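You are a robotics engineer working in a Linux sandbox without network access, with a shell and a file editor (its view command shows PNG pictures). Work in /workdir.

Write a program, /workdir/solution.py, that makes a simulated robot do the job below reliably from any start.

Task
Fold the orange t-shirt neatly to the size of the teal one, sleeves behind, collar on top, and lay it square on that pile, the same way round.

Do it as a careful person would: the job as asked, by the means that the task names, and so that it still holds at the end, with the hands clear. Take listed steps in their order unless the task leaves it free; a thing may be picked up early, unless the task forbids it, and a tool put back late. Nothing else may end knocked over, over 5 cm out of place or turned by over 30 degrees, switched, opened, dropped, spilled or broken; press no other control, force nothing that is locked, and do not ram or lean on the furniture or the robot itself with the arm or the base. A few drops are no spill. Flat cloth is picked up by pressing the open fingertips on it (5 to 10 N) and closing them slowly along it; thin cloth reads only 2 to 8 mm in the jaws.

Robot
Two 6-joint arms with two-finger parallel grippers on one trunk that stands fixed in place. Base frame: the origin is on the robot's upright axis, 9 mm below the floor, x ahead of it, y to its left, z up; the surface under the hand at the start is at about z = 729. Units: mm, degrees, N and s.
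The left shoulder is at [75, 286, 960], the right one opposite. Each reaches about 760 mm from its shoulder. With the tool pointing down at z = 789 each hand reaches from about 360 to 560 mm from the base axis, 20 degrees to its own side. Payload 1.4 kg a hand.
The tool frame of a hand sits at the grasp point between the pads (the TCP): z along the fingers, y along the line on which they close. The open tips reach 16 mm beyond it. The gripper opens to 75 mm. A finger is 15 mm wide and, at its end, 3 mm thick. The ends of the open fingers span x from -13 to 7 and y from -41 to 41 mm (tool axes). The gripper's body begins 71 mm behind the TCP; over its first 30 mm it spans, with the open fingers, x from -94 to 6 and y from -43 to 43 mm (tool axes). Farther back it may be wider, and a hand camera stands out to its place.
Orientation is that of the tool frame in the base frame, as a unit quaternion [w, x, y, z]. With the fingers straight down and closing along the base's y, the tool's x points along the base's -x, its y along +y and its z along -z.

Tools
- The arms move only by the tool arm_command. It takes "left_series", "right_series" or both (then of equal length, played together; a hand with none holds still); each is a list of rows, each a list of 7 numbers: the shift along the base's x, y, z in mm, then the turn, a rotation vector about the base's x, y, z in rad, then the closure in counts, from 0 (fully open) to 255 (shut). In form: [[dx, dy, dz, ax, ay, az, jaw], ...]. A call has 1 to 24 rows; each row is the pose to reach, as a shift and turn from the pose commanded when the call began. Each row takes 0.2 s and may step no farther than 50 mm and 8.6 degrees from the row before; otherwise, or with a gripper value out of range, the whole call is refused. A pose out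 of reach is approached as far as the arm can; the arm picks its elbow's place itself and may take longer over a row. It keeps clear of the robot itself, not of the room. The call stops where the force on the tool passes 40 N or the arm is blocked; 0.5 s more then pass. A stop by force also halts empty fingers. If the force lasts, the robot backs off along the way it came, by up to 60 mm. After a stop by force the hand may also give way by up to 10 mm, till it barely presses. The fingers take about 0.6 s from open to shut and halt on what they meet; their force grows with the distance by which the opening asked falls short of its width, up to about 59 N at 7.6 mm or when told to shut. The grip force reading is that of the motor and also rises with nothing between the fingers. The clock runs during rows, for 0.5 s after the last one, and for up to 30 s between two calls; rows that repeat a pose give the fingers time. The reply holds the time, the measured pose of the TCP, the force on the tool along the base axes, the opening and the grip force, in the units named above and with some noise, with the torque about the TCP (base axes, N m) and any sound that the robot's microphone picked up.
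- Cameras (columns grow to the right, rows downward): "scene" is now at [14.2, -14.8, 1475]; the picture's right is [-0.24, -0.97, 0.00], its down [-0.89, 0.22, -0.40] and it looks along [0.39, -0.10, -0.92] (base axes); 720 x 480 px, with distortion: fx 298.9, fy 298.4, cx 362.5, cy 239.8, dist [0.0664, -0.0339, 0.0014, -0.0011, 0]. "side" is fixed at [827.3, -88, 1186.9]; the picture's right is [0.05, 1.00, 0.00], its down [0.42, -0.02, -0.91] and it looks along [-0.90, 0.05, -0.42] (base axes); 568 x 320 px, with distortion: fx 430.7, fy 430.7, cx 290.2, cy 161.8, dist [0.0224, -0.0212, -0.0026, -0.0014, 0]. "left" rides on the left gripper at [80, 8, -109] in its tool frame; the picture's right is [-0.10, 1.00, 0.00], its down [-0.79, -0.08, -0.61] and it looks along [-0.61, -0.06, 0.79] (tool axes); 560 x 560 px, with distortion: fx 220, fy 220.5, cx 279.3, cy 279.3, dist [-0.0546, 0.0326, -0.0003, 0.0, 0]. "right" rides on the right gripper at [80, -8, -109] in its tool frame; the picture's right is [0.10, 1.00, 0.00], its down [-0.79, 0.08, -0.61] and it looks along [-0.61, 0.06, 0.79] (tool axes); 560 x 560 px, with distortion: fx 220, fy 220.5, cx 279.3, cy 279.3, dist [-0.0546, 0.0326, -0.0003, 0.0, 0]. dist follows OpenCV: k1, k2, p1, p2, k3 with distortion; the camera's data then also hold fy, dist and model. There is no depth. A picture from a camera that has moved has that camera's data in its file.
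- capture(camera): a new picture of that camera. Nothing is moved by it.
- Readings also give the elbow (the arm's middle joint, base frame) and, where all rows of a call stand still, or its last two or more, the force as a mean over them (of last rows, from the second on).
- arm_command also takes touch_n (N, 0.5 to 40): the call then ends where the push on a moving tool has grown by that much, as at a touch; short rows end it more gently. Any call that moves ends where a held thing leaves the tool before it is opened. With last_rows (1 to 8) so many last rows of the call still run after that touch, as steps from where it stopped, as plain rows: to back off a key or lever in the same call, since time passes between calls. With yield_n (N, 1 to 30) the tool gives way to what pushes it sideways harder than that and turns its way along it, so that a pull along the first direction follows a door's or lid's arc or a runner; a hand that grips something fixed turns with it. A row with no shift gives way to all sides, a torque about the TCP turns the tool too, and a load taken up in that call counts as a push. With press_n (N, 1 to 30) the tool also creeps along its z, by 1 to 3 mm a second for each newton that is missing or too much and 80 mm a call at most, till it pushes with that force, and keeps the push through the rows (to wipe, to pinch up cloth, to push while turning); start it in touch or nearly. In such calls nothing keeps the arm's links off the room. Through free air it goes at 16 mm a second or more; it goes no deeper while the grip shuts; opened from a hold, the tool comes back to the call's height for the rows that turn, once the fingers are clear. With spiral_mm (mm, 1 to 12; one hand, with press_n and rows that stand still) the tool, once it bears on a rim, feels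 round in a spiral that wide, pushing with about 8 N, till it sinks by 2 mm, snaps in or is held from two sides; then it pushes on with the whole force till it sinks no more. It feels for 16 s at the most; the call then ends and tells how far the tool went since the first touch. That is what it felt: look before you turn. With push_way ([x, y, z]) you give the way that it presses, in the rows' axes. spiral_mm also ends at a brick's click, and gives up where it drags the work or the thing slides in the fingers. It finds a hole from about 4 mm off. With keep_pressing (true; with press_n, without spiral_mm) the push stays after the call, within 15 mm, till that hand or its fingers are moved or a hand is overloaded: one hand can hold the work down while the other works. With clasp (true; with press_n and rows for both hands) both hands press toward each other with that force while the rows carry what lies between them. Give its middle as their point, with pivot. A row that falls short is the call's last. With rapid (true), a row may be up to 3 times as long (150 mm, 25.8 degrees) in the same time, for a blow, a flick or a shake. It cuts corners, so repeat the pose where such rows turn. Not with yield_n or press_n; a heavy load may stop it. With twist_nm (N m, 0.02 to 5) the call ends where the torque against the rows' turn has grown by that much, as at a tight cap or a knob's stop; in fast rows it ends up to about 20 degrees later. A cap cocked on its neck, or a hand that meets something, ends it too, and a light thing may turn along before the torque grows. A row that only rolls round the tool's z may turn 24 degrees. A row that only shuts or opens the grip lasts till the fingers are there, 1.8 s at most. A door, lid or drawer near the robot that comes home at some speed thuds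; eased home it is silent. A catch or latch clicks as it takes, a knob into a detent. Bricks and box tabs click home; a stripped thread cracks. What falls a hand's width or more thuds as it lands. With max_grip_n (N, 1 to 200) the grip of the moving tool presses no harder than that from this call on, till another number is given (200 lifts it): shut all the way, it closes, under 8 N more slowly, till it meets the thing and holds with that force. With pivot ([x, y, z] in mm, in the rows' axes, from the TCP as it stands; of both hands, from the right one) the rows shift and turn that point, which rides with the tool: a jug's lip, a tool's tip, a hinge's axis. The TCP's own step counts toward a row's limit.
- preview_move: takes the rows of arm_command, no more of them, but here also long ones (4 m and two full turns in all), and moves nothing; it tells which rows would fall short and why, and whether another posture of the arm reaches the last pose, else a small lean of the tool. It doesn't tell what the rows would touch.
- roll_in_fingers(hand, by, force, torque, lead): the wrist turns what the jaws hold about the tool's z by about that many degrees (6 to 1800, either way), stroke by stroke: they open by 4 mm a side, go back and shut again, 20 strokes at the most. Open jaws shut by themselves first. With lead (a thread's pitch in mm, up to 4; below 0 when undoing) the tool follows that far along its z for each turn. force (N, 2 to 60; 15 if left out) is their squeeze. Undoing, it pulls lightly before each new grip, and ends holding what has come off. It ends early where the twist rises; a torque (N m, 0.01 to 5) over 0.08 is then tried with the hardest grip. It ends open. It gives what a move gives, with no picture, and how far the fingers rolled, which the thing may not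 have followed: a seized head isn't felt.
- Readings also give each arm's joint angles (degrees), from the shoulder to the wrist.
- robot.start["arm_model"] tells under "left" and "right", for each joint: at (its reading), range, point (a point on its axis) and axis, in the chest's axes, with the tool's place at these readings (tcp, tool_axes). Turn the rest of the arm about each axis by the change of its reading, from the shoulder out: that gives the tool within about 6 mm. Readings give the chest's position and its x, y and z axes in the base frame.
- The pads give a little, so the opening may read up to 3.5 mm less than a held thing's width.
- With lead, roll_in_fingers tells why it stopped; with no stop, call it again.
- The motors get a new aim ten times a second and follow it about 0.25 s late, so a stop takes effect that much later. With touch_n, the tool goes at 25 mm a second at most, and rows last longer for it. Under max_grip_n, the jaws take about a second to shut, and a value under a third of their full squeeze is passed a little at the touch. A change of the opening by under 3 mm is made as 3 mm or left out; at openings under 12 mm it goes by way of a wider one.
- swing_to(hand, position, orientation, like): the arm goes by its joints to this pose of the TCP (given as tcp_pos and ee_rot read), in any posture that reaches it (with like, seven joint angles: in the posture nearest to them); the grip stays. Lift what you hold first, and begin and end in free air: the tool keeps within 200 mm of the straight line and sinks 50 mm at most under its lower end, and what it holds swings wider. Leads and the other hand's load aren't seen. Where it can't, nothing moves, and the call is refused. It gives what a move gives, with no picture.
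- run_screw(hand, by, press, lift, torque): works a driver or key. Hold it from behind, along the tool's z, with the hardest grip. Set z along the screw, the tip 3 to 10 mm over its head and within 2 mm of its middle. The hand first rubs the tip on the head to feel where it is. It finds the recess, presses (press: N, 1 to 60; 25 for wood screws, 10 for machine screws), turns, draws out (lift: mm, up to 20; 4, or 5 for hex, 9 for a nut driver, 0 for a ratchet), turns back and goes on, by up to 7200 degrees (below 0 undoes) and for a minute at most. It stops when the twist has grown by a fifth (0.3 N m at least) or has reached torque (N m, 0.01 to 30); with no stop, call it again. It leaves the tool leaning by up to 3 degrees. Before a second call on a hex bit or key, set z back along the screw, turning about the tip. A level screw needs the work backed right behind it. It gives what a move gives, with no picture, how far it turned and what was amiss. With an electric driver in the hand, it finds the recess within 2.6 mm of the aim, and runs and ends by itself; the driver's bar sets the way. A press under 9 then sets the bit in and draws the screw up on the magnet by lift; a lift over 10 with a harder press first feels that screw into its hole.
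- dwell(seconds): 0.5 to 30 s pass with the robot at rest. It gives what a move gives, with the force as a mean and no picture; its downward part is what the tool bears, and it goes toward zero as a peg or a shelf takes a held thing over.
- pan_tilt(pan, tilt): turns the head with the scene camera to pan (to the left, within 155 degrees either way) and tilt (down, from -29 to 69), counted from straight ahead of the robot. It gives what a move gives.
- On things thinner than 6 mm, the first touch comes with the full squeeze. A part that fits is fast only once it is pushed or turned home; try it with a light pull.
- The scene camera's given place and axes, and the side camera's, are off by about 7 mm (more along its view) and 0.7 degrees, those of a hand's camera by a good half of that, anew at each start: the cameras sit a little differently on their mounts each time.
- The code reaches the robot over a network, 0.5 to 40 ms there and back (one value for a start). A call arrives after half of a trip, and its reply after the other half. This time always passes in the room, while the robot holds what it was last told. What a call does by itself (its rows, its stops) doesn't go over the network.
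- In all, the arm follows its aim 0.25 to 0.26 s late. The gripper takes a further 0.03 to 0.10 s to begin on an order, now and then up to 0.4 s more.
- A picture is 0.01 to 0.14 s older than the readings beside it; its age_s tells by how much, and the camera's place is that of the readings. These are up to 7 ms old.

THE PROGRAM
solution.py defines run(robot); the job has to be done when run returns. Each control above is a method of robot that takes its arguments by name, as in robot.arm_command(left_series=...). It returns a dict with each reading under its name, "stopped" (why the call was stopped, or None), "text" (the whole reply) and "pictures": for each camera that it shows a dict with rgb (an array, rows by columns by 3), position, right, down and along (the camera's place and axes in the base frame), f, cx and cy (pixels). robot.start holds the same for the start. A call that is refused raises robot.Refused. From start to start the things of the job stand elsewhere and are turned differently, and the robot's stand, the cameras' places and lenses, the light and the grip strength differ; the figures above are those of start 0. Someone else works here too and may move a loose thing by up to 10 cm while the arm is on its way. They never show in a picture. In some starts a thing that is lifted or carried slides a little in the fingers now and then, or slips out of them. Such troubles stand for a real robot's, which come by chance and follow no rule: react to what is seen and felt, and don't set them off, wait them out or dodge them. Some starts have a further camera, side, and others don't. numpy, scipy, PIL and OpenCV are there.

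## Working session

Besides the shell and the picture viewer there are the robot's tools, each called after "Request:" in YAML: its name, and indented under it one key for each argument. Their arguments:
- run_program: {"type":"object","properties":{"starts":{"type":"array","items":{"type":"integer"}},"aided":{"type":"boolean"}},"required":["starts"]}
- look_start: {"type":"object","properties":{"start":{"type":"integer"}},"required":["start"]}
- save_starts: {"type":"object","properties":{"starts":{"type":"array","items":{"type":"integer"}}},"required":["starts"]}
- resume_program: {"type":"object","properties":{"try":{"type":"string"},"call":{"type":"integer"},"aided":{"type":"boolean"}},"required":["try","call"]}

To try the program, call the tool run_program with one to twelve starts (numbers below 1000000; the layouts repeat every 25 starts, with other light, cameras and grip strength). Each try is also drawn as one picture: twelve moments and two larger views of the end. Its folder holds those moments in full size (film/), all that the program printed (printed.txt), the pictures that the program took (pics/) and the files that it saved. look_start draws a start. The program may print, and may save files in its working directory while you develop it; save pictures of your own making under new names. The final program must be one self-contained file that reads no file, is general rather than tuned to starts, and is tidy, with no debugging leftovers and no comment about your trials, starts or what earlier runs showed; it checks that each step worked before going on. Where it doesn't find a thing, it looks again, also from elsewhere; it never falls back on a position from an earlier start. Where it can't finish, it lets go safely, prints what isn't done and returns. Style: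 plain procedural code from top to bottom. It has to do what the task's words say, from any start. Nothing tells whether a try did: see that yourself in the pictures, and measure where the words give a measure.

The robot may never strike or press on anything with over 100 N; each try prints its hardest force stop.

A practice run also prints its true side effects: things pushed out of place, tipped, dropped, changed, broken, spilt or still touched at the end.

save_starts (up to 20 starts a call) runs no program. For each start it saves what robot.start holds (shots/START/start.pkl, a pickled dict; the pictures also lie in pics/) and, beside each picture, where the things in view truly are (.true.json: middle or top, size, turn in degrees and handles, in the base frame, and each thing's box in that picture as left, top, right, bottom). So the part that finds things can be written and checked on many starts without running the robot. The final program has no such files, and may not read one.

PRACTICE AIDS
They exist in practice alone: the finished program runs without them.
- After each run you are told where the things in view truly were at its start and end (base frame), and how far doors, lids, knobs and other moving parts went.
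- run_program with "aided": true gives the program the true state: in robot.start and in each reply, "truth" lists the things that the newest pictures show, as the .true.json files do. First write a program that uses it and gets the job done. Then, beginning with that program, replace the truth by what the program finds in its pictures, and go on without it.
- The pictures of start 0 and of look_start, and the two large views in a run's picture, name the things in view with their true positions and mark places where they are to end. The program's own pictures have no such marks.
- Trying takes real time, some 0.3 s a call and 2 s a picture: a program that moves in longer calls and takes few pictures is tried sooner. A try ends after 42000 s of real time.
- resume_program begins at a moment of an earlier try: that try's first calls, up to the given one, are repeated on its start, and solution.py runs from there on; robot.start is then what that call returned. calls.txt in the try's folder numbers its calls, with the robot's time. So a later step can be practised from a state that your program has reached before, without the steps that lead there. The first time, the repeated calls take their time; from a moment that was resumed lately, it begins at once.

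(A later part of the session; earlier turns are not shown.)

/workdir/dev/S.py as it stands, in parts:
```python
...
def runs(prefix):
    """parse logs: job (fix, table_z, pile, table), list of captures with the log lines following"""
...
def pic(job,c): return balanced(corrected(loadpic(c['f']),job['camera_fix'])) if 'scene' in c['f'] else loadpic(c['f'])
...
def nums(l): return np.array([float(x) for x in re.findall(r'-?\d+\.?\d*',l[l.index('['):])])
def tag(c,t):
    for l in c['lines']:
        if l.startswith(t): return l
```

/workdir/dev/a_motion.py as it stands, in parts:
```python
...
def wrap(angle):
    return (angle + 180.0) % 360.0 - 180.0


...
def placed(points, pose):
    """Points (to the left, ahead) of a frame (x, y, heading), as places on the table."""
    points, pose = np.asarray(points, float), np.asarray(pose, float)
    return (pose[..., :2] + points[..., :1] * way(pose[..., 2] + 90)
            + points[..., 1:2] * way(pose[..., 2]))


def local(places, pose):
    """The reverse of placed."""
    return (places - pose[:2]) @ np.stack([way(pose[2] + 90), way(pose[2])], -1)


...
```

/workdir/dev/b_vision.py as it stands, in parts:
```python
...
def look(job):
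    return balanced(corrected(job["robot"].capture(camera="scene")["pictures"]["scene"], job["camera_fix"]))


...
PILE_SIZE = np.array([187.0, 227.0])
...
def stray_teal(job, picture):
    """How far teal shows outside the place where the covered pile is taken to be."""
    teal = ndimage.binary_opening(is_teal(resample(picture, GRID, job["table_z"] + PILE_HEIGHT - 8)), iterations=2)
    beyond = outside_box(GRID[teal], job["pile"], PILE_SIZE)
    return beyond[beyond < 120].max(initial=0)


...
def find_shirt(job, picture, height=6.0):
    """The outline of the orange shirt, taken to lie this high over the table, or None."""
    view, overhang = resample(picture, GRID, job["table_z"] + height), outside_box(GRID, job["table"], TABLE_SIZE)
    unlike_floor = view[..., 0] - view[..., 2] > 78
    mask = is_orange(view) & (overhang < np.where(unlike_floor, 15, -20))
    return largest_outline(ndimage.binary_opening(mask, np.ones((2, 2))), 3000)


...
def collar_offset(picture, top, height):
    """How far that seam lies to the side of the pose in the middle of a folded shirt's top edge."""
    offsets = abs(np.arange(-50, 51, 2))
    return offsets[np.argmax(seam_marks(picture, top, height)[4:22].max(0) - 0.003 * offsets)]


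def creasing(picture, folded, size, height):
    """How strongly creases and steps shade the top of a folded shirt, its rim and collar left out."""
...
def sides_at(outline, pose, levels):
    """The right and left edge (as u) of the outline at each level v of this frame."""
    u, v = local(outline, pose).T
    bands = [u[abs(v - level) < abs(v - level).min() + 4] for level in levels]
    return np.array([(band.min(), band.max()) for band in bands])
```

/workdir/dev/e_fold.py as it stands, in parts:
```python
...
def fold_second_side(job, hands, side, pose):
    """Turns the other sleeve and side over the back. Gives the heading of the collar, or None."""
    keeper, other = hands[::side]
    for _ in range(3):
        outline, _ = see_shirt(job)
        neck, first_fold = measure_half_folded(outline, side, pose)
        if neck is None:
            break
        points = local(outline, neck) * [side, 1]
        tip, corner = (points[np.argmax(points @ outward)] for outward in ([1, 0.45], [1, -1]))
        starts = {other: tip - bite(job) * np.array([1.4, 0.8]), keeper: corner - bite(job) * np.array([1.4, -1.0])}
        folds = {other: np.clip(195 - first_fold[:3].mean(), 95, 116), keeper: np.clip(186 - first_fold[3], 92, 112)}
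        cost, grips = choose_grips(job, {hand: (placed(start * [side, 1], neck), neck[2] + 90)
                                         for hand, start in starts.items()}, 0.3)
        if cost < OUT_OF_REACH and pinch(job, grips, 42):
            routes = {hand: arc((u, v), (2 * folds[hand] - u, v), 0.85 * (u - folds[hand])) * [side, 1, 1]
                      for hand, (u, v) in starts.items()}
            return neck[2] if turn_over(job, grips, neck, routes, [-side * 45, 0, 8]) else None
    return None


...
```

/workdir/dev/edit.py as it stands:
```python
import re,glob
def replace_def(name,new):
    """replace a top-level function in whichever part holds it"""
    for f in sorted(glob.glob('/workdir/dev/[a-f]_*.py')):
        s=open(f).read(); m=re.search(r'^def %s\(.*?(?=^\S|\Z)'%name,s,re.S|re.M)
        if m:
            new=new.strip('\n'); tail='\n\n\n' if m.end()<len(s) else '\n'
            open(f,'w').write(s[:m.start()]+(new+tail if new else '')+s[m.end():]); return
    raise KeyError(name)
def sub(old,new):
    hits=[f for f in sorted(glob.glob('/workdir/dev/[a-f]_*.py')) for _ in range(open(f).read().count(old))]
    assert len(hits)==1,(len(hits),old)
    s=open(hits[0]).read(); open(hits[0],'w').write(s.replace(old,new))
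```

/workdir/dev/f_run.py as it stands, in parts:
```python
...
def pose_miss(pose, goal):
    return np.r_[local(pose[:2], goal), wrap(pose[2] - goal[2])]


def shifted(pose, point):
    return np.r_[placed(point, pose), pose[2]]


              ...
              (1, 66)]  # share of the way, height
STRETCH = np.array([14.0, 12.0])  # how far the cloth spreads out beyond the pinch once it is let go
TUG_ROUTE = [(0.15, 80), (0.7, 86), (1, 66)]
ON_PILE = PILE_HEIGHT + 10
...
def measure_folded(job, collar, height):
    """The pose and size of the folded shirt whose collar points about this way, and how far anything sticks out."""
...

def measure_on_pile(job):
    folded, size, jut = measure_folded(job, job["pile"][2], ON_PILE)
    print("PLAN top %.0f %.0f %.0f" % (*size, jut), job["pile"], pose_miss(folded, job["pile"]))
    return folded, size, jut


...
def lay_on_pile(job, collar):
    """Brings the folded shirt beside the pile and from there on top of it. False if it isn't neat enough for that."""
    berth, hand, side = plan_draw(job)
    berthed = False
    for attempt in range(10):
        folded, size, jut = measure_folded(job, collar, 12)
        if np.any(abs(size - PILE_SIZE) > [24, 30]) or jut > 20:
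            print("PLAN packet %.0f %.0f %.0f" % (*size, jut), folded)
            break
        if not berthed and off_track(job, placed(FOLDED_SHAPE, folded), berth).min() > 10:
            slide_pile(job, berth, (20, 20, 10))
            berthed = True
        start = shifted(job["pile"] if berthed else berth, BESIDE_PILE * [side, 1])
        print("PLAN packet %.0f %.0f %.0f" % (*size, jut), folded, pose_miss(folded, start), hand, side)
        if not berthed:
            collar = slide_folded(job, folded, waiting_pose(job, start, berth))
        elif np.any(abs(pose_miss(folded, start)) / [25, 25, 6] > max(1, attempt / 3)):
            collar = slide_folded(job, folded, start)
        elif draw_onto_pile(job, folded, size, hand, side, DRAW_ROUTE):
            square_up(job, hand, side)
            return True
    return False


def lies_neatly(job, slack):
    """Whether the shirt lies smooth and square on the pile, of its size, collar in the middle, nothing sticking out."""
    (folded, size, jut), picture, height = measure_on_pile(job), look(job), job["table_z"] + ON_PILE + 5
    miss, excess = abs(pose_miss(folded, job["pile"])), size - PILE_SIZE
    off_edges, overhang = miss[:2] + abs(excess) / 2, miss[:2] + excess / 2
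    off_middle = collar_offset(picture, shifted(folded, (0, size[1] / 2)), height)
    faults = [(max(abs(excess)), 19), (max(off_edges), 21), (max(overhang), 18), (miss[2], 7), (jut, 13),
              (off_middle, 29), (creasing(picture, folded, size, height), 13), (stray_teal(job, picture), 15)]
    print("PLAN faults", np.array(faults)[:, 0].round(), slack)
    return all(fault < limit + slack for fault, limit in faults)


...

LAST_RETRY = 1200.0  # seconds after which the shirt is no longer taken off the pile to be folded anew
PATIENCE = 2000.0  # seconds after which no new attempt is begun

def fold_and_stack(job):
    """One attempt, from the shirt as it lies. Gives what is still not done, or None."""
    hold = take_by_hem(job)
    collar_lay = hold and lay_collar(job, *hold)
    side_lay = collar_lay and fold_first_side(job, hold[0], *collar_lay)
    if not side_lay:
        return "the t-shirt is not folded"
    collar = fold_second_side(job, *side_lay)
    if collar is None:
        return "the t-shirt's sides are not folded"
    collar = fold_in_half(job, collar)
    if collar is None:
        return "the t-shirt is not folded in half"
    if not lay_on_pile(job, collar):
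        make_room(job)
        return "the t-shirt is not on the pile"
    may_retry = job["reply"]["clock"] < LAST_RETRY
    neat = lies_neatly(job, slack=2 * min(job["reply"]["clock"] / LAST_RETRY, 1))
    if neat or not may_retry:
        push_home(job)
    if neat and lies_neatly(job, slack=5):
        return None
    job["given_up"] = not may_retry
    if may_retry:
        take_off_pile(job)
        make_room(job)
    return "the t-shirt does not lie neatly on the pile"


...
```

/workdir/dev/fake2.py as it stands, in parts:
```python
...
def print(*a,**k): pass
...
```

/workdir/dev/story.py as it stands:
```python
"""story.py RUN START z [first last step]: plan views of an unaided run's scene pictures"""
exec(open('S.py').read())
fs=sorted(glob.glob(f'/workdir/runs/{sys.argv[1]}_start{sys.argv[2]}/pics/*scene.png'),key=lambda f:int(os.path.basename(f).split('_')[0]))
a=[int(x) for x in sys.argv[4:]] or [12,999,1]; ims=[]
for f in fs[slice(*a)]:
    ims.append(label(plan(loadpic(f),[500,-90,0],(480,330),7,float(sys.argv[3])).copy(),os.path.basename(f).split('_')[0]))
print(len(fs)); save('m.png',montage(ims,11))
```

```bash
cd /workdir/dev; cat > t65.py <<'EOF'
exec(open('S.py').read())
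ims=[]; rows=[]
for pre in ('07','08'):
  for j in runs(pre):
    r=int(os.path.basename(j['dir'])[:3])
    if r<74: continue
    top=None
    for c in j['caps']:
        for l in c['lines']:
            if l.startswith('PLAN top'): top=l; sc=c
        if tag(c,'CLOSE T') and tag(c,'TRUTH') and c['f']:
            T=eval(tag(c,'TRUTH')[6:]); o=T['orange t-shirt']; t=T.get('folded teal t-shirt')
            v=nums(top); pile=v[:3]; P=pic(j,c); Ps=pic(j,sc)
            see_shirt=lambda job,h:(find_shirt(job,Ps,h),Ps); fs,size,jut=measure_folded(j,pile[2],ON_PILE); os_=see_shirt(j,ON_PILE)[0]
            oc=find_shirt(j,P,57)
            if oc is None: continue
            see_shirt=lambda job,h:(oc,dict(P,position=np.array([900,0,3000.]))); f,s2,j2=measure_folded(j,pile[2],57)
            par=-local(Ps['position'][:2],pile)/(Ps['position'][2]-j['table_z']-ON_PILE)
            C=local(np.array(o['corners'])[:,:2],fs)
            rows.append(dict(r=r,n=j['n'],par=par,size=size,s2=s2,jut=jut,j2=j2,fs=fs,pile=pile,o=o,t=t,outline=os_,eye=Ps['position'],z=j['table_z'],oc=oc,f=f))
            print(r,j['n'],'%2d'%(j['n']%25),'par %+.2f %+.2f'%tuple(par),'scene',size.round(),'close',s2.round(),'diff',(size-s2).round(),'jut %d %d'%(jut,j2),'cornerspan',np.ptp(C,axis=0).round(),'centre-fit',local(np.array(o['centre'][:2]),fs).round(),'teal-pile',t and local(np.array(t['centre'][:2]),pile).round(),'top',round(o['top_z']-j['table_z']),flush=True)
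pickle.dump(rows,open('tops.pkl','wb'))
EOF
python3 t65.py | sort -k5,5g
```

```text
76 465 15 par -1.04 +0.14 scene [199. 219.] close [181. 219.] diff [18. -0.] jut 4 4 cornerspan [181. 208.] centre-fit [-18.  -9.] teal-pile [-29.  -4.] top 74
76 464 14 par -1.03 +0.15 scene [194. 224.] close [184. 216.] diff [11.  7.] jut 3 6 cornerspan [172. 210.] centre-fit [  6. -10.] teal-pile [ 3. -3.] top 77
76 472 22 par -0.82 +0.34 scene [196. 216.] close [181. 214.] diff [15.  2.] jut 3 1 cornerspan [174. 200.] centre-fit [ 5. -7.] teal-pile [ 7. -2.] top 77
81 711 11 par -0.78 +0.38 scene [201. 222.] close [202. 226.] diff [-1. -4.] jut 8 5 cornerspan [190. 204.] centre-fit [-4. -8.] teal-pile [-4. -1.] top 75
78 503  3 par -0.74 +0.26 scene [190. 224.] close [191. 217.] diff [-1.  7.] jut 11 5 cornerspan [183. 205.] centre-fit [  2. -11.] teal-pile [5. 1.] top 82
81 703  3 par -0.74 +0.24 scene [198. 221.] close [184. 207.] diff [14. 14.] jut 5 3 cornerspan [187. 197.] centre-fit [ -4. -12.] teal-pile [ 3. -3.] top 81
81 708  8 par -0.71 +0.50 scene [197. 227.] close [179. 206.] diff [17. 21.] jut 4 22 cornerspan [176. 203.] centre-fit [  1. -11.] teal-pile [ 1. -1.] top 76
81 707  7 par -0.66 +0.31 scene [204. 228.] close [183. 211.] diff [21. 18.] jut 4 10 cornerspan [187. 194.] centre-fit [ 2. -9.] teal-pile [ 2. -2.] top 75
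82 707  7 par -0.66 +0.31 scene [218. 227.] close [196. 205.] diff [22. 23.] jut 5 10 cornerspan [218. 195.] centre-fit [-5. -9.] teal-pile [ 2. -5.] top 76
76 457  7 par -0.65 +0.37 scene [207. 226.] close [179. 202.] diff [28. 25.] jut 3 11 cornerspan [183. 206.] centre-fit [  4. -10.] teal-pile [ 5. -3.] top 80
78 500  0 par -0.65 +0.49 scene [183. 223.] close [192. 226.] diff [-9. -3.] jut 4 5 cornerspan [178. 203.] centre-fit [ -4. -10.] teal-pile [-7. -7.] top 78
76 455  5 par -0.59 +0.48 scene [192. 226.] close [183. 214.] diff [ 9. 12.] jut 4 5 cornerspan [186. 216.] centre-fit [  2. -16.] teal-pile [  4. -14.] top 73
81 705  5 par -0.58 +0.49 scene [189. 226.] close [172. 211.] diff [17. 15.] jut 4 2 cornerspan [176. 204.] centre-fit [ -3. -14.] teal-pile [-0. -3.] top 78
82 736 11 par -0.57 +0.51 scene [205. 222.] close [208. 224.] diff [-4. -2.] jut 3 8 cornerspan [197. 205.] centre-fit [ -6. -10.] teal-pile [-1.  0.] top 87
81 744 19 par -0.49 +0.64 scene [199. 227.] close [189. 226.] diff [10.  1.] jut 6 13 cornerspan [188. 197.] centre-fit [ -3. -11.] teal-pile [-0. -2.] top 80
75 429  4 par -0.47 +0.83 scene [190. 221.] close [183. 216.] diff [7. 6.] jut 4 7 cornerspan [175. 206.] centre-fit [-11.  -9.] teal-pile [-9. -2.] top 78
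75 429  4 par -0.47 +0.83 scene [190. 221.] close [184. 216.] diff [6. 4.] jut 4 8 cornerspan [175. 206.] centre-fit [-11.  -9.] teal-pile [-9. -2.] top 78
76 454  4 par -0.47 +0.88 scene [197. 222.] close [179. 205.] diff [17. 17.] jut 5 10 cornerspan [188. 200.] centre-fit [-12.  -9.] teal-pile [ -3. -14.] top 73
75 445 20 par -0.46 +0.50 scene [205. 225.] close [194. 217.] diff [11.  9.] jut 4 8 cornerspan [182. 201.] centre-fit [-2. -9.] teal-pile [-4. -1.] top 78
77 495 20 par -0.45 +0.53 scene [205. 223.] close [208. 231.] diff [-3. -8.] jut 2 19 cornerspan [194. 200.] centre-fit [-3. -5.] teal-pile [-0. -5.] top 75
75 429  4 par -0.44 +0.86 scene [190. 223.] close [187. 215.] diff [3. 8.] jut 6 7 cornerspan [202. 200.] centre-fit [-15.  -8.] teal-pile [-2. -7.] top 77
75 441 16 par -0.44 +0.62 scene [209. 225.] close [194. 207.] diff [16. 18.] jut 3 33 cornerspan [187. 208.] centre-fit [ -3. -10.] teal-pile [-2. -8.] top 71
75 438 13 par -0.43 +0.35 scene [183. 217.] close [191. 217.] diff [-8. -0.] jut 7 45 cornerspan [176. 223.] centre-fit [  1. -22.] teal-pile [ -2. -11.] top 77
76 470 20 par -0.42 +0.53 scene [206. 224.] close [203. 210.] diff [ 3. 13.] jut 3 11 cornerspan [198. 199.] centre-fit [-4. -6.] teal-pile [-1.  2.] top 77
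82 741 16 par -0.42 +0.54 scene [217. 229.] close [197. 216.] diff [20. 13.] jut 3 19 cornerspan [208. 198.] centre-fit [-7. -7.] teal-pile [-4.  0.] top 75
78 594 19 par -0.41 +0.70 scene [208. 227.] close [180. 234.] diff [28. -7.] jut 3 27 cornerspan [173. 217.] centre-fit [  1. -15.] teal-pile [ 4. -5.] top 79
77 491 16 par -0.40 +0.62 scene [193. 231.] close [188. 219.] diff [ 5. 13.] jut 3 22 cornerspan [185. 201.] centre-fit [-1. -7.] teal-pile [-4. -6.] top 82
75 445 20 par -0.39 +0.54 scene [205. 224.] close [188. 217.] diff [17.  7.] jut 4 7 cornerspan [191. 197.] centre-fit [-4. -7.] teal-pile [-6.  5.] top 72
76 466 16 par -0.38 +0.64 scene [189. 224.] close [174. 213.] diff [16. 11.] jut 4 4 cornerspan [179. 195.] centre-fit [-1. -7.] teal-pile [2. 2.] top 76
82 713 13 par -0.38 +0.54 scene [197. 221.] close [194. 220.] diff [2. 1.] jut 9 6 cornerspan [194. 204.] centre-fit [ -9. -15.] teal-pile [-3. -6.] top 84
75 441 16 par -0.37 +0.66 scene [196. 230.] close [181. 214.] diff [15. 16.] jut 8 37 cornerspan [170. 212.] centre-fit [ -2. -10.] teal-pile [-5. -6.] top 76
77 488 13 par -0.37 +0.49 scene [165. 222.] close [167. 219.] diff [-2.  3.] jut 4 3 cornerspan [163. 199.] centre-fit [ -0. -10.] teal-pile [-5. -4.] top 81
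82 738 13 par -0.37 +0.56 scene [185. 224.] close [193. 227.] diff [-8. -3.] jut 2 9 cornerspan [172. 209.] centre-fit [ -2. -15.] teal-pile [-3. -6.] top 84
75 438 13 par -0.36 +0.49 scene [182. 233.] close [191. 230.] diff [-9.  3.] jut 9 7 cornerspan [174. 222.] centre-fit [ -1. -14.] teal-pile [ -4. -10.] top 77
75 445 20 par -0.35 +0.83 scene [204. 222.] close [195. 203.] diff [ 9. 18.] jut 9 11 cornerspan [188. 196.] centre-fit [-2. -5.] teal-pile [-4.  5.] top 75
78 513 13 par -0.35 +0.50 scene [177. 219.] close [181. 232.] diff [ -4. -13.] jut 11 3 cornerspan [167. 211.] centre-fit [  0. -18.] teal-pile [ 1. -0.] top 78
78 569 19 par -0.35 +0.69 scene [190. 226.] close [179. 243.] diff [ 12. -17.] jut 7 25 cornerspan [181. 221.] centre-fit [-1. -9.] teal-pile [ 3. -6.] top 71
78 511 11 par -0.34 +0.53 scene [185. 227.] close [191. 211.] diff [-6. 16.] jut 6 27 cornerspan [178. 214.] centre-fit [ 0. -2.] teal-pile [4. 1.] top 73
75 441 16 par -0.33 +0.88 scene [198. 227.] close [158. 220.] diff [39.  7.] jut 10 23 cornerspan [179. 204.] centre-fit [ -2. -11.] teal-pile [-6. -0.] top 77
77 483  8 par -0.31 +0.72 scene [192. 227.] close [187. 221.] diff [4. 7.] jut 2 4 cornerspan [181. 213.] centre-fit [-1. -8.] teal-pile [-1. -6.] top 76
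81 735 10 par -0.31 +0.70 scene [196. 228.] close [188. 218.] diff [8. 9.] jut 7 9 cornerspan [190. 203.] centre-fit [ -1. -12.] teal-pile [-0. -1.] top 76
75 449 24 par -0.30 +0.59 scene [186. 218.] close [194. 219.] diff [-8. -1.] jut 4 29 cornerspan [171. 208.] centre-fit [ 2. -6.] teal-pile [-1. -2.] top 77
75 449 24 par -0.27 +0.69 scene [186. 220.] close [191. 219.] diff [-6.  2.] jut 3 5 cornerspan [171. 208.] centre-fit [ 2. -6.] teal-pile [ 0. -5.] top 77
77 499 24 par -0.27 +0.69 scene [192. 228.] close [197. 221.] diff [-5.  8.] jut 4 11 cornerspan [182. 209.] centre-fit [ 2. -8.] teal-pile [ 1. -1.] top 74
82 749 24 par -0.27 +0.66 scene [200. 225.] close [202. 217.] diff [-1.  8.] jut 7 10 cornerspan [192. 216.] centre-fit [ -3. -11.] teal-pile [-1.  1.] top 79
75 446 21 par -0.24 +0.63 scene [185. 234.] close [178. 215.] diff [ 7. 19.] jut 8 8 cornerspan [165. 215.] centre-fit [-1. -4.] teal-pile [ 1. -2.] top 68
78 521 21 par -0.24 +0.63 scene [177. 226.] close [180. 222.] diff [-3.  4.] jut 9 10 cornerspan [172. 203.] centre-fit [ -3. -11.] teal-pile [  4. -13.] top 80
82 746 21 par -0.22 +0.60 scene [207. 229.] close [184. 221.] diff [24.  7.] jut 13 35 cornerspan [224. 188.] centre-fit [ 4. -8.] teal-pile [-15.   0.] top 70
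76 471 21 par -0.21 +0.63 scene [188. 221.] close [182. 226.] diff [ 6. -5.] jut 5 9 cornerspan [178. 214.] centre-fit [2. 2.] teal-pile [2. 5.] top 76
78 524 24 par -0.21 +0.72 scene [181. 224.] close [181. 216.] diff [-1.  9.] jut 7 10 cornerspan [170. 200.] centre-fit [ 1. -5.] teal-pile [ 4. -4.] top 75
77 476  1 par -0.15 +0.61 scene [192. 225.] close [186. 211.] diff [ 6. 13.] jut 3 4 cornerspan [187. 202.] centre-fit [-3. -4.] teal-pile [-2. -0.] top 80
77 481  6 par -0.08 +0.61 scene [199. 225.] close [197. 223.] diff [2. 2.] jut 6 10 cornerspan [201. 195.] centre-fit [ -5. -13.] teal-pile [ -0. -12.] top 75
81 718 18 par -0.07 +0.74 scene [180. 229.] close [177. 219.] diff [ 3. 11.] jut 11 16 cornerspan [191. 192.] centre-fit [ -0. -11.] teal-pile [-0. -3.] top 75
75 435 10 par -0.05 +0.80 scene [189. 231.] close [181. 227.] diff [9. 4.] jut 5 42 cornerspan [183. 210.] centre-fit [ 3. -6.] teal-pile [-3. -5.] top 78
75 435 10 par -0.04 +0.80 scene [189. 231.] close [186. 214.] diff [ 3. 16.] jut 5 6 cornerspan [183. 210.] centre-fit [ 3. -6.] teal-pile [-1. -6.] top 78
76 468 18 par -0.04 +0.74 scene [182. 227.] close [168. 205.] diff [14. 22.] jut 4 10 cornerspan [170. 205.] centre-fit [ 1. -9.] teal-pile [1. 1.] top 76
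78 510 10 par +0.00 +0.80 scene [183. 231.] close [180. 222.] diff [3. 9.] jut 5 10 cornerspan [170. 215.] centre-fit [ 1. -9.] teal-pile [-0. -9.] top 78
78 619 19 par +0.01 +0.70 scene [184. 235.] close [181. 231.] diff [3. 5.] jut 6 7 cornerspan [178. 215.] centre-fit [  2. -14.] teal-pile [ 0. -9.] top 75
75 434  9 par +0.07 +0.46 scene [211. 220.] close [201. 207.] diff [10. 13.] jut 7 13 cornerspan [194. 214.] centre-fit [ 3. -9.] teal-pile [5. 4.] top 79
75 434  9 par +0.07 +0.56 scene [211. 227.] close [202. 209.] diff [ 9. 18.] jut 4 9 cornerspan [194. 213.] centre-fit [ 3. -8.] teal-pile [3. 4.] top 79
82 734  9 par +0.07 +0.60 scene [200. 233.] close [192. 205.] diff [ 7. 28.] jut 6 7 cornerspan [189. 210.] centre-fit [  4. -11.] teal-pile [ 3. -1.] top 85
75 427  2 par +0.09 +0.55 scene [188. 227.] close [182. 206.] diff [ 6. 21.] jut 3 8 cornerspan [180. 196.] centre-fit [ -4. -10.] teal-pile [ 3. -4.] top 79
75 427  2 par +0.09 +0.55 scene [188. 227.] close [182. 206.] diff [ 6. 21.] jut 4 9 cornerspan [180. 196.] centre-fit [ -4. -10.] teal-pile [ 3. -4.] top 79
77 477  2 par +0.10 +0.55 scene [189. 226.] close [186. 215.] diff [ 3. 11.] jut 4 16 cornerspan [172. 205.] centre-fit [ 1. -8.] teal-pile [ -0. -11.] top 78
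77 487 12 par +0.10 +0.65 scene [190. 229.] close [191. 220.] diff [-0.  9.] jut 2 21 cornerspan [182. 195.] centre-fit [-0. -6.] teal-pile [ 4. -0.] top 72
77 484  9 par +0.11 +0.55 scene [193. 229.] close [193. 208.] diff [ 0. 21.] jut 3 12 cornerspan [182. 198.] centre-fit [ 3. -9.] teal-pile [ 7. -9.] top 73
75 434  9 par +0.12 +0.55 scene [204. 228.] close [195. 199.] diff [ 9. 29.] jut 3 10 cornerspan [187. 210.] centre-fit [ 0. -5.] teal-pile [ 5. -6.] top 77
75 437 12 par +0.12 +0.64 scene [190. 226.] close [190. 215.] diff [ 0. 10.] jut 11 16 cornerspan [181. 197.] centre-fit [-3. -9.] teal-pile [ -7. -10.] top 75
75 437 12 par +0.12 +0.64 scene [190. 226.] close [190. 215.] diff [-0. 10.] jut 11 18 cornerspan [181. 197.] centre-fit [-3. -9.] teal-pile [ -7. -10.] top 75
75 434  9 par +0.13 +0.46 scene [206. 223.] close [197. 205.] diff [ 9. 18.] jut 5 10 cornerspan [183. 210.] centre-fit [ 0. -3.] teal-pile [1. 2.] top 77
81 712 12 par +0.13 +0.63 scene [187. 231.] close [185. 219.] diff [ 2. 13.] jut 2 22 cornerspan [179. 200.] centre-fit [ -0. -11.] teal-pile [-1.  1.] top 76
77 492 17 par +0.31 +0.54 scene [192. 226.] close [185. 215.] diff [ 6. 11.] jut 4 9 cornerspan [185. 210.] centre-fit [  2. -13.] teal-pile [ 3. -2.] top 74
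75 442 17 par +0.32 +0.38 scene [191. 224.] close [189. 215.] diff [2. 9.] jut 2 40 cornerspan [184. 202.] centre-fit [ 3. -8.] teal-pile [-2. -4.] top 75
75 442 17 par +0.35 +0.46 scene [191. 224.] close [187. 216.] diff [4. 8.] jut 3 20 cornerspan [170. 214.] centre-fit [ 3. -9.] teal-pile [ 3. -3.] top 75
82 760 10 par +0.36 +0.63 scene [198. 225.] close [202. 227.] diff [-4. -2.] jut 6 22 cornerspan [188. 206.] centre-fit [ 3. -0.] teal-pile [-1.  3.] top 70
```

```bash
cd /workdir/dev; cat > t66.py <<'EOF'
exec(open('S.py').read())
R=pickle.load(open('tops.pkl','rb')); seen={}; 
for r in R:
    if r['t'] and r['r']>=77: seen[r['r'],r['n']]=r
A=[]
for k,r in seen.items():
    t=np.r_[r['t']['centre'][:2],r['t']['yaw']+90]; t[2]=r['pile'][2]+wrap(2*(t[2]-r['pile'][2]))/2
    C=local(np.array(r['o']['corners'])[:,:2],t); oc=local(np.array(r['o']['own_corners'])[:,:2],t); nk=local(np.array(r['o']['neck'][:2]),t); ce=local(np.array(r['o']['centre'][:2]),t)
    C=np.array([C[np.argmax(C@d)] for d in ([1,1],[-1,1],[-1,-1],[1,-1])]); o=local(r['outline'],t)
    mid=o[(abs(o[:,0])<40)&(o[:,1]<0),1].mean()
    a=np.r_[C.ravel(),nk,oc[:2,1].mean(),ce,mid,o[:,1].max(),r['size'],pose_miss(r['fs'],t)]; A.append(a); print(k,a.round().astype(int))
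print('TL u v, TR u v, BR u v, BL u v, neck u v, hem v, centre u v, fold mid, top max, size, miss'); A=np.array(A); print(np.median(A,0).round()); print(A.std(0).round())
EOF
python3 t66.py
```

```text
(77, 476) [  74  105 -103   87  -96 -110   89  -96  -23  101   81  -15  -11 -119  109  192  225  -12   -6   -5]
(77, 477) [  78   98  -71  103  -93  -95   79 -107  -15  106   87   -3   -6 -110  122  189  226   -3    3    2]
(77, 481) [ 104   86  -96   99  -96  -95   79  -99  -21  114   78   -8   -7 -107  123  199  225   -3    6    4]
(77, 483) [  63  105 -115  101  -92 -110   77 -103  -28  109   63  -12   -7 -112  117  192  227  -12    1   -3]
(77, 484) [  87   97  -88   97  -96  -87   86 -100  -16  106   81   -5   -7 -112  120  193  229   -8    3    0]
(77, 487) [  96   82  -77  109 -106  -82   74 -105  -11  112   88   -8   -2 -112  124  190  229   -7    4    7]
(77, 488) [ 78 103 -84 106 -84 -92  79 -70   0 111  92  -3   8 -93 128 165 222  -3  18   0]
(77, 491) [  89   93  -88  100  -98 -100   81 -100  -16  105   96   -6   -6 -115  120  193  231   -5    1    0]
(77, 492) [ 103   84  -65  109  -96  -86   74 -113  -18  107   72   -2  -10 -112  118  192  226   -3    3    5]
(77, 495) [  92  100 -102   90  -97  -96   88 -101  -20  109   90   -8   -3 -110  115  205  223   -5    2   -1]
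(77, 499) [  84   99  -89  106  -92 -103   82  -94   -2  116   86   -4   -1 -108  127  192  228   -6    7   -2]
(78, 500) [  83  103  -95  101  -75 -101   83  -97   -2  113   85   -1    0 -102  123  183  223    3   10   -2]
(78, 503) [  78  118 -101   73  -65 -104   91  -77  -13  112   83   -1    2 -102  130  190  224   -4   12   -6]
(78, 510) [  82   99  -84  108  -80 -107   87 -103    8  107   81    4   -9 -116  120  183  231    3    0    0]
(78, 511) [  74  121  -90  113  -73 -101   98  -86    3  121   78    5    6 -108  126  185  227    4    8   -3]
(78, 513) [  94   88  -72  114  -86  -97   77  -95   20  113   85    2   -5 -103  125  177  219    3   14    4]
(78, 521) [  92   93  -71  100  -92  -99   80 -107   -9  100   81   -5  -15 -118  123  177  226   -1   -4    4]
(78, 524) [  89   97  -76  103  -86  -94   84 -102    6  105   85    3   -3 -111  123  181  224    2    2    2]
(78, 569) [ 114   70  -46  133  -85  -85   82 -103    1  114   84    7   -1 -109  134  190  226    9    7    6]
(78, 594) [  93   95  -46  135 -104  -75   67 -103   -9  121   78   -4   -2 -106  139  208  227   -2   12   11]
(78, 619) [  85   99  -62  114  -89 -100   89 -108   13  110   73    5   -8 -111  132  184  235    4    6    3]
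(81, 703) [  89   97  -98   98  -91  -98   84 -100  -20  102   82  -14  -10 -111  111  198  221  -10    1    1]
(81, 705) [  95   97  -76  105  -93  -94   82 -106   11  101   93   -2  -11 -112  115  189  226    2    2    4]
(81, 707) [ 101   95  -86   98  -76  -95   97  -97  -11  110   90    8    0 -107  126  204  228    5    9    0]
(81, 708) [  90  108  -86  105  -81  -91   88  -94   -7  113   90    2    0 -105  122  197  227    1   10   -1]
(81, 711) [  87  102 -103   94  -76 -104   97  -91  -10  113   90   -2   -2 -106  129  201  222    1    6   -6]
(81, 712) [  76  108  -93   98  -88 -101   90  -91  -20  112   94   -8   -2 -107  126  187  231   -9    9   -3]
(81, 718) [  94   98  -90   92  -81 -100   95  -84  -19  106  100   -1   -2 -108  128  180  229   -2    9   -5]
(81, 735) [  96  105  -82  109  -89  -93   89  -90  -19  109  102   -2   -2 -104  130  196  228   -2   11   -1]
(81, 744) [  98   85  -87   79  -80 -108   98 -110  -11  101   67    1  -18 -124  101  199  227    4   -8    1]
(82, 707) [ 102   77 -115  100 -107  -95   70 -101  -45  110   84  -19   -2 -108  123  218  227  -13    7    3]
(82, 713) [  95  102  -99   93 -102  -92   73 -101  -33  103   93  -14   -6 -103  118  197  221   -4    9    3]
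(82, 734) [  97   97  -78  107  -89 -104  100 -101  -15  102   88    2  -10 -116  124  200  233   -2    1    0]
(82, 736) [ 101  102  -75  110 -100  -82   96  -99    3  117   89    3   -5 -105  119  205  222    9    5    1]
(82, 738) [  79   94  -70  108  -94  -98   78 -102  -25  104   81   -3   -4 -102  121  185  224   -2   10    0]
(82, 741) [ 106  106 -101   96  -92  -98   99  -93  -17  106  100   -3   -1 -110  121  217  229    4    6   -2]
(82, 746) [ 133   53  -90   83  -73 -105   94 -121   -7   97   86   19  -15 -122  108  207  229   15   -7    5]
(82, 749) [  83  111  -75  109  -86 -105  100  -89  -31  109   85   -5   -6 -109  123  200  225   -4    5   -6]
(82, 760) [  98   89  -89  112  -96  -84   78 -108  -10  116   84   -2   -2 -115  120  198  225   -5   -1    4]
TL u v, TR u v, BR u v, BL u v, neck u v, hem v, centre u v, fold mid, top max, size, miss
[  92.   98.  -87.  103.  -91.  -98.   84. -100.  -11.  109.   85.   -2.   -4. -109.  123.  192.  226.   -2.    6.    0.]
[12. 12. 15. 12. 10.  8.  9.  9. 13.  6.  8.  7.  5.  6.  7. 11.  3.  6.  6.  4.]
```

```bash
cd /workdir/dev; cat > t67.py <<'EOF'
exec(open('S.py').read())
_p=print
def print(*a,**k): pass
A=[]
for pre in ('077','078','08'):
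  for j in runs(pre):
    r=int(os.path.basename(j['dir'])[:3]); s1=None; strips=[]
    for c in j['caps']:
        if tag(c,'PLAN S1'): s1=c; strips=[]
        elif tag(c,'PLAN strip'): strips.append(c)
        elif tag(c,'PLAN packet') and strips and c['truth']:
            v=nums(tag(s1,'PLAN S1')); side=np.sign(v[7]); neck=np.r_[placed([-side*60,210],v[:3]),v[2]]
            e=side*local(np.array(s1['truth'][1][:2]),neck)[0]; out=[e,*v[3:7]]
            for s in (strips[0],strips[-1]):
                w=nums(tag(s,'PLAN strip')); pose=np.r_[placed([0,210],w[:3]),w[2]]; o=find_shirt(j,pic(j,s),12); nk=local(np.array(s['truth'][1][:2]),pose)[0]
                E=np.sort(side*(sides_at(o,pose,[-50,-100,-180,-300,-390])-nk),1); out+=[side*nk]
            out+=[*-E[:,0],*E[:,1]]
            p=nums(tag(c,'PLAN packet'))[:3]; out+=[side*local(np.array(c['truth'][1][:2]),pose)[0],-side*local(np.array(c['truth'][1][:2]),p)[0]]
            out=np.array(out); _p(r,j['n'],'side %+d'%side,'neckerr %+3d'%out[0],'S1',out[1:5].astype(int),'neck in strip',out[5:7].round(),'first',out[7:12].astype(int),'second',out[12:17].astype(int),'after H: in strip frame %+3d, in packet %+3d'%tuple(out[17:]),'hdg %d'%pose[2]); strips=[]
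            if r>80: A.append(out)
_p(np.mean(A,0),np.std(A,0),sep='\n')
EOF
python3 t67.py
```

```text
77 476 side +1 neckerr  +1 S1 [96 98 99 93] neck in strip [11. 12.] first [ 93 100 104 102  93] second [72 76 71 69 72] after H: in strip frame  +4, in packet  +3 hdg 162
77 477 side +1 neckerr  +0 S1 [102 102  98  86] neck in strip [12. 15.] first [ 99 104 106 104  97] second [71 74 70 65 70] after H: in strip frame +10, in packet +18 hdg 162
77 481 side +1 neckerr  +0 S1 [ 90  93  97 107] neck in strip [3. 6.] first [91 92 95 97 97] second [79 81 80 89 85] after H: in strip frame  +1, in packet +18 hdg 176
77 483 side -1 neckerr  +0 S1 [90 85 84 74] neck in strip [0. 0.] first [87 89 90 89 79] second [88 88 85 87 80] after H: in strip frame +22, in packet  +1 hdg -148
77 484 side +1 neckerr  -2 S1 [109 102  97  85] neck in strip [13. 16.] first [104 108 107 107 100] second [71 76 70 68 69] after H: in strip frame +14, in packet  +9 hdg 160
77 487 side +1 neckerr  +0 S1 [96 97 98 84] neck in strip [9. 9.] first [ 92  96 100  94  96] second [74 78 76 76 78] after H: in strip frame  +4, in packet +10 hdg 165
77 488 side -1 neckerr  +7 S1 [84 76 66 47] neck in strip [10.  8.] first [87 89 93 89 79] second [71 72 65 63 66] after H: in strip frame +11, in packet +11 hdg -177
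77 491 side +1 neckerr  -1 S1 [92 92 93 81] neck in strip [ 4. 11.] first [ 97 101 104 101 101] second [74 77 75 81 79] after H: in strip frame  +2, in packet  +8 hdg 150
77 492 side +1 neckerr  +1 S1 [105  98  87  66] neck in strip [12. 16.] first [ 99 105 105 103  90] second [74 64 70 67 60] after H: in strip frame +23, in packet +17 hdg 172
77 495 side +1 neckerr  -5 S1 [96 96 94 85] neck in strip [-3. -0.] first [91 92 92 87 83] second [89 94 93 92 81] after H: in strip frame +10, in packet  +8 hdg 151
77 499 side -1 neckerr  +1 S1 [93 88 84 81] neck in strip [4. 5.] first [91 94 96 95 88] second [83 85 81 83 79] after H: in strip frame  +0, in packet +14 hdg -165
78 500 side -1 neckerr  +1 S1 [97 93 84 68] neck in strip [14. 10.] first [95 96 94 91 86] second [78 74 69 70 65] after H: in strip frame  -2, in packet  +0 hdg -154
78 503 side +1 neckerr +10 S1 [92 88 90 83] neck in strip [16. 11.] first [93 93 97 95 91] second [67 72 68 71 69] after H: in strip frame  +2, in packet  -8 hdg 152
78 510 side -1 neckerr  +2 S1 [98 95 94 82] neck in strip [10. 11.] first [ 98  99 103 103  97] second [79 76 72 73 77] after H: in strip frame +19, in packet  +2 hdg -152
78 511 side -1 neckerr  -2 S1 [100 103 107 105] neck in strip [6. 6.] first [ 95  97 101 100  94] second [77 81 77 82 80] after H: in strip frame  +3, in packet  +5 hdg -137
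78 513 side -1 neckerr  +7 S1 [91 87 81 71] neck in strip [10.  9.] first [89 93 96 93 87] second [80 74 69 68 71] after H: in strip frame +19, in packet +18 hdg -177
78 521 side +1 neckerr  +6 S1 [91 95 96 87] neck in strip [10. 10.] first [88 92 94 93 91] second [71 72 74 77 70] after H: in strip frame  +4, in packet +18 hdg 141
78 524 side -1 neckerr  -1 S1 [97 95 92 85] neck in strip [4. 8.] first [94 98 97 97 89] second [80 81 78 78 75] after H: in strip frame  -3, in packet  -2 hdg -165
78 544 side +1 neckerr  +9 S1 [ 86  89  93 100] neck in strip [10.  9.] first [ 88  95 100  94  95] second [70 73 74 79 76] after H: in strip frame +20, in packet +33 hdg 142
78 569 side +1 neckerr  +0 S1 [92 94 98 89] neck in strip [ 4. 10.] first [ 93  97 104 105  97] second [73 76 70 77 78] after H: in strip frame  +6, in packet +15 hdg 146
78 594 side +1 neckerr  +0 S1 [ 98 101 101 104] neck in strip [11.  8.] first [ 94  97 100  96  96] second [77 82 78 81 81] after H: in strip frame +13, in packet +25 hdg 147
78 619 side -1 neckerr  +0 S1 [88 87 88 73] neck in strip [8. 8.] first [87 89 93 97 92] second [70 74 74 78 76] after H: in strip frame +11, in packet  -1 hdg -168
81 703 side +1 neckerr  +6 S1 [ 97 101 103 101] neck in strip [16. 12.] first [ 92  99 106 110 105] second [71 73 69 78 81] after H: in strip frame  +0, in packet  +4 hdg 169
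81 705 side +1 neckerr  +6 S1 [84 89 93 87] neck in strip [7. 4.] first [82 85 92 88 89] second [76 76 80 82 81] after H: in strip frame  +8, in packet  -4 hdg 149
81 707 side +1 neckerr  +1 S1 [98 96 97 91] neck in strip [7. 8.] first [95 98 99 94 91] second [80 80 80 79 74] after H: in strip frame  +3, in packet +17 hdg 149
81 708 side +1 neckerr  +1 S1 [92 84 81 74] neck in strip [-1.  4.] first [90 92 93 91 88] second [84 84 80 77 80] after H: in strip frame  +7, in packet  +0 hdg 175
81 711 side +1 neckerr  -2 S1 [90 86 85 79] neck in strip [-6. -6.] first [83 86 86 84 81] second [97 95 93 90 96] after H: in strip frame  -3, in packet -12 hdg 111
81 712 side +1 neckerr  +1 S1 [ 99 101 100  93] neck in strip [5. 7.] first [94 97 99 91 86] second [83 84 83 81 72] after H: in strip frame  +8, in packet  +3 hdg 153
81 718 side +1 neckerr  +9 S1 [81 79 78 69] neck in strip [1. 0.] first [83 88 91 84 87] second [81 86 87 89 80] after H: in strip frame  -2, in packet  +1 hdg 170
81 720 side +1 neckerr  -2 S1 [100 101 101  99] neck in strip [1. 4.] first [93 99 98 95 98] second [87 89 88 93 88] after H: in strip frame  +7, in packet  +5 hdg 149
81 735 side +1 neckerr  +0 S1 [98 97 94 82] neck in strip [7. 9.] first [ 95  98 100  97  93] second [80 79 76 76 77] after H: in strip frame +13, in packet +11 hdg 171
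81 744 side +1 neckerr +10 S1 [ 90  97 101 105] neck in strip [6. 8.] first [ 87 100 107 102 100] second [76 79 65 84 85] after H: in strip frame  +0, in packet  +0 hdg 142
82 707 side +1 neckerr  +0 S1 [94 96 96 83] neck in strip [6. 6.] first [91 94 97 99 93] second [78 80 80 84 83] after H: in strip frame  -8, in packet +23 hdg 151
82 713 side +1 neckerr  +4 S1 [ 97 100 105  98] neck in strip [15. 10.] first [ 89  94 101 103 101] second [68 73 72 80 80] after H: in strip frame +26, in packet +33 hdg 180
82 720 side +1 neckerr  -6 S1 [ 98  99 102  98] neck in strip [-5.  2.] first [94 94 99 98 96] second [89 90 90 93 91] after H: in strip frame  +5, in packet  +3 hdg 149
82 734 side +1 neckerr  -2 S1 [109 104  96  86] neck in strip [10. 18.] first [105 109 110 111 106] second [67 74 73 72 72] after H: in strip frame  +7, in packet +16 hdg 166
82 736 side +1 neckerr  +0 S1 [ 99 101 104 100] neck in strip [2. 9.] first [ 99 101 104 106  94] second [84 83 79 77 80] after H: in strip frame +16, in packet +11 hdg 189
82 738 side +1 neckerr  +4 S1 [103  97  92  70] neck in strip [14. 13.] first [ 98 104 100  97  88] second [75 78 78 74 61] after H: in strip frame +28, in packet +26 hdg 183
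82 741 side +1 neckerr  +0 S1 [96 97 97 86] neck in strip [1. 9.] first [100 103 106 104 100] second [83 83 83 86 80] after H: in strip frame  +8, in packet  +3 hdg 149
82 746 side +1 neckerr  +6 S1 [91 87 85 76] neck in strip [10. 10.] first [ 95  99 101  97  97] second [80 78 74 82 74] after H: in strip frame +10, in packet +22 hdg 132
82 749 side +1 neckerr  +1 S1 [93 83 79 68] neck in strip [2. 3.] first [89 91 94 93 86] second [86 86 81 80 83] after H: in strip frame +16, in packet +10 hdg 180
82 760 side -1 neckerr  -8 S1 [85 84 76 71] neck in strip [-19. -15.] first [76 80 77 70 72] second [107 109 104 106 102] after H: in strip frame -12, in packet -24 hdg -148
[ 1.7 95.2 94.4 93.7 86.3  4.   5.9 91.9 96.  98.4 96.1 93.1 82.1 83.5 81.3 83.6 81.5  6.9  7.7]
[ 4.7  6.4  7.5  9.2 11.7  7.9  6.9  6.8  6.9  7.5  9.3  8.1  9.   8.3  8.7  7.6  8.7 10.  13.3]
```

```bash
cd /workdir/dev; python3 - <<'EOF'
from edit import *
sub("np.clip(195 - first_fold[:3].mean(), 95, 116), keeper: np.clip(186 - first_fold[3], 92, 112)","np.clip(198 - first_fold[:3].mean(), 99, 116), keeper: np.clip(188 - first_fold[3], 94, 113)")
sub("STRETCH = np.array([14.0, 12.0])","STRETCH = np.array([14.0, 7.0])")
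sub('''def measure_on_pile(job):''','''def oversize(folded, size):
    """By how much the folded shirt is larger than the pile. Seen from aside, its thickness adds to its width."""
    return size - PILE_SIZE - [4 + abs(local(np.zeros(2), folded)[0]) / 70, 0]


def measure_on_pile(job):''')
sub("if np.any(abs(size - PILE_SIZE) > [24, 30]) or jut > 20:","if np.any(abs(oversize(folded, size)) > [24, 30]) or jut > 20:")
replace_def("lies_neatly",'''
def lies_neatly(job, leniency):
    """Whether the shirt lies smooth and square on the pile, of its size, collar in the middle, nothing sticking out."""
    (folded, size, jut), picture, height = measure_on_pile(job), look(job), job["table_z"] + ON_PILE + 5
    miss, excess = abs(pose_miss(folded, job["pile"])), oversize(folded, size)
    off_edges, overhang = miss[:2] + abs(excess) / 2, miss[:2] + excess / 2
    off_middle = collar_offset(picture, shifted(folded, (0, size[1] / 2)), height)
    faults = [(max(abs(excess)), 19), (max(off_edges), 19), (max(overhang), 15), (miss[2], 7), (jut, 12),
              (off_middle, 23), (creasing(picture, folded, size, height), 13), (stray_teal(job, picture), 15)]
    print("PLAN faults", np.array(faults)[:, 0].round(), leniency)
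    return all(fault < leniency * limit for fault, limit in faults)
''')
sub('''neat = lies_neatly(job, slack=2 * min(job["reply"]["clock"] / LAST_RETRY, 1))''','''neat = lies_neatly(job, np.interp(job["reply"]["clock"], [0, LAST_RETRY], [1, 1.27]))''')
sub("lies_neatly(job, slack=5)","lies_neatly(job, 1.45)")
sub("LAST_RETRY = 1200.0","LAST_RETRY = 2000.0")
sub("PATIENCE = 2000.0","PATIENCE = 2800.0")
EOF
cat > t68.py <<'EOF'
exec(open('S.py').read())
_p=print
for pre in ('077','078','081','082'):
  for j in runs(pre):
    top=None
    for c in j['caps']:
        for l in c['lines']:
            if l.startswith('PLAN top'): top=l; sc=c
        if tag(c,'CLOSE T') and c['f']:
            Ps=pic(j,sc); see_shirt=lambda job,h:(find_shirt(job,Ps,h),Ps); look=lambda job:Ps; out=[]
            def print(*a): out.append(a)
            ok=lies_neatly(dict(j,pile=nums(top)[:3]),1.05); _p(pre,j['n'],out[-1][1],ok,flush=True); break
EOF
python3 t68.py
```

```text
077 476 [ 2. 15. 14.  7.  4.  2.  4.  0.] True
077 477 [ 3.  9.  8.  3.  5. 10.  5.  0.] True
077 481 [7. 7. 7. 3. 6. 6. 6. 0.] True
077 483 [ 2. 14. 12.  4.  3. 16.  3.  0.] True
077 484 [ 2.  7.  7.  0.  3. 10.  5.  0.] True
077 487 [ 2.  5.  5.  8.  3. 16.  7.  0.] False
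077 488 [30. 23. 11.  0.  5. 14.  3.  0.] False
077 491 [ 4. 10.  8.  0.  4. 12.  7.  0.] True
077 492 [ 2.  2.  1.  7.  4. 20.  6.  0.] True
077 495 [9. 9. 9. 2. 3. 8. 4. 0.] True
077 499 [2. 7. 7. 2. 4. 2. 4. 0.] True
078 500 [15. 12.  2.  3.  4.  6.  4.  0.] True
078 503 [ 8. 15. 12.  5. 11. 12.  5.  0.] True
078 510 [ 9. 11. 11.  2.  5.  6.  6.  0.] True
078 511 [ 9. 13.  9.  3.  6.  4.  4.  0.] True
078 513 [18. 17.  9.  7. 11.  4.  3.  0.] True
078 521 [16. 17. 16.  0.  9. 10.  4.  0.] False
078 524 [13. 13.  0.  5.  7.  2.  4.  0.] True
078 569 [ 5. 15. 10.  9.  7. 20.  6.  0.] False
078 594 [11.  8.  8. 14.  4. 18.  9.  0.] False
078 619 [ 8.  7.  7.  1.  7. 10.  4.  0.] True
081 703 [ 6.  7.  6.  0.  5. 10. 11.  0.] True
081 705 [9. 6. 1. 3. 5. 4. 5. 0.] True
081 707 [ 6. 11. 11.  2.  4. 20.  4.  0.] True
081 708 [1. 9. 9. 2. 4. 4. 4. 0.] True
081 711 [5. 8. 4. 7. 8. 8. 4. 0.] True
081 712 [ 6. 12. 12.  3.  3.  0.  4.  2.] True
081 718 [11.  8.  7.  5. 12.  4.  5.  2.] True
081 735 [ 2. 10. 10.  2.  8.  8.  5.  1.] True
081 744 [ 3. 10.  9.  0.  6. 10.  6.  0.] True
082 707 [19. 21. 21.  3.  6. 44. 14.  0.] False
082 713 [ 6.  7.  7.  2.  9. 22.  6.  0.] True
082 734 [7. 5. 5. 1. 7. 8. 5. 0.] True
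082 736 [ 8. 12. 12.  1.  4. 16.  6.  0.] True
082 738 [10. 10.  3.  1.  3. 22.  5.  0.] True
082 741 [22. 11. 11.  3.  3. 18.  7.  0.] False
082 746 [13.  9.  9.  8. 13. 30.  5.  0.] False
082 749 [7. 9. 9. 8. 8. 4. 4. 0.] False
082 760 [ 3.  7.  7.  3.  6. 14.  6.  2.] True
```

```bash
cd /workdir/dev; python3 story.py 083 790 721
```

```text
129
```

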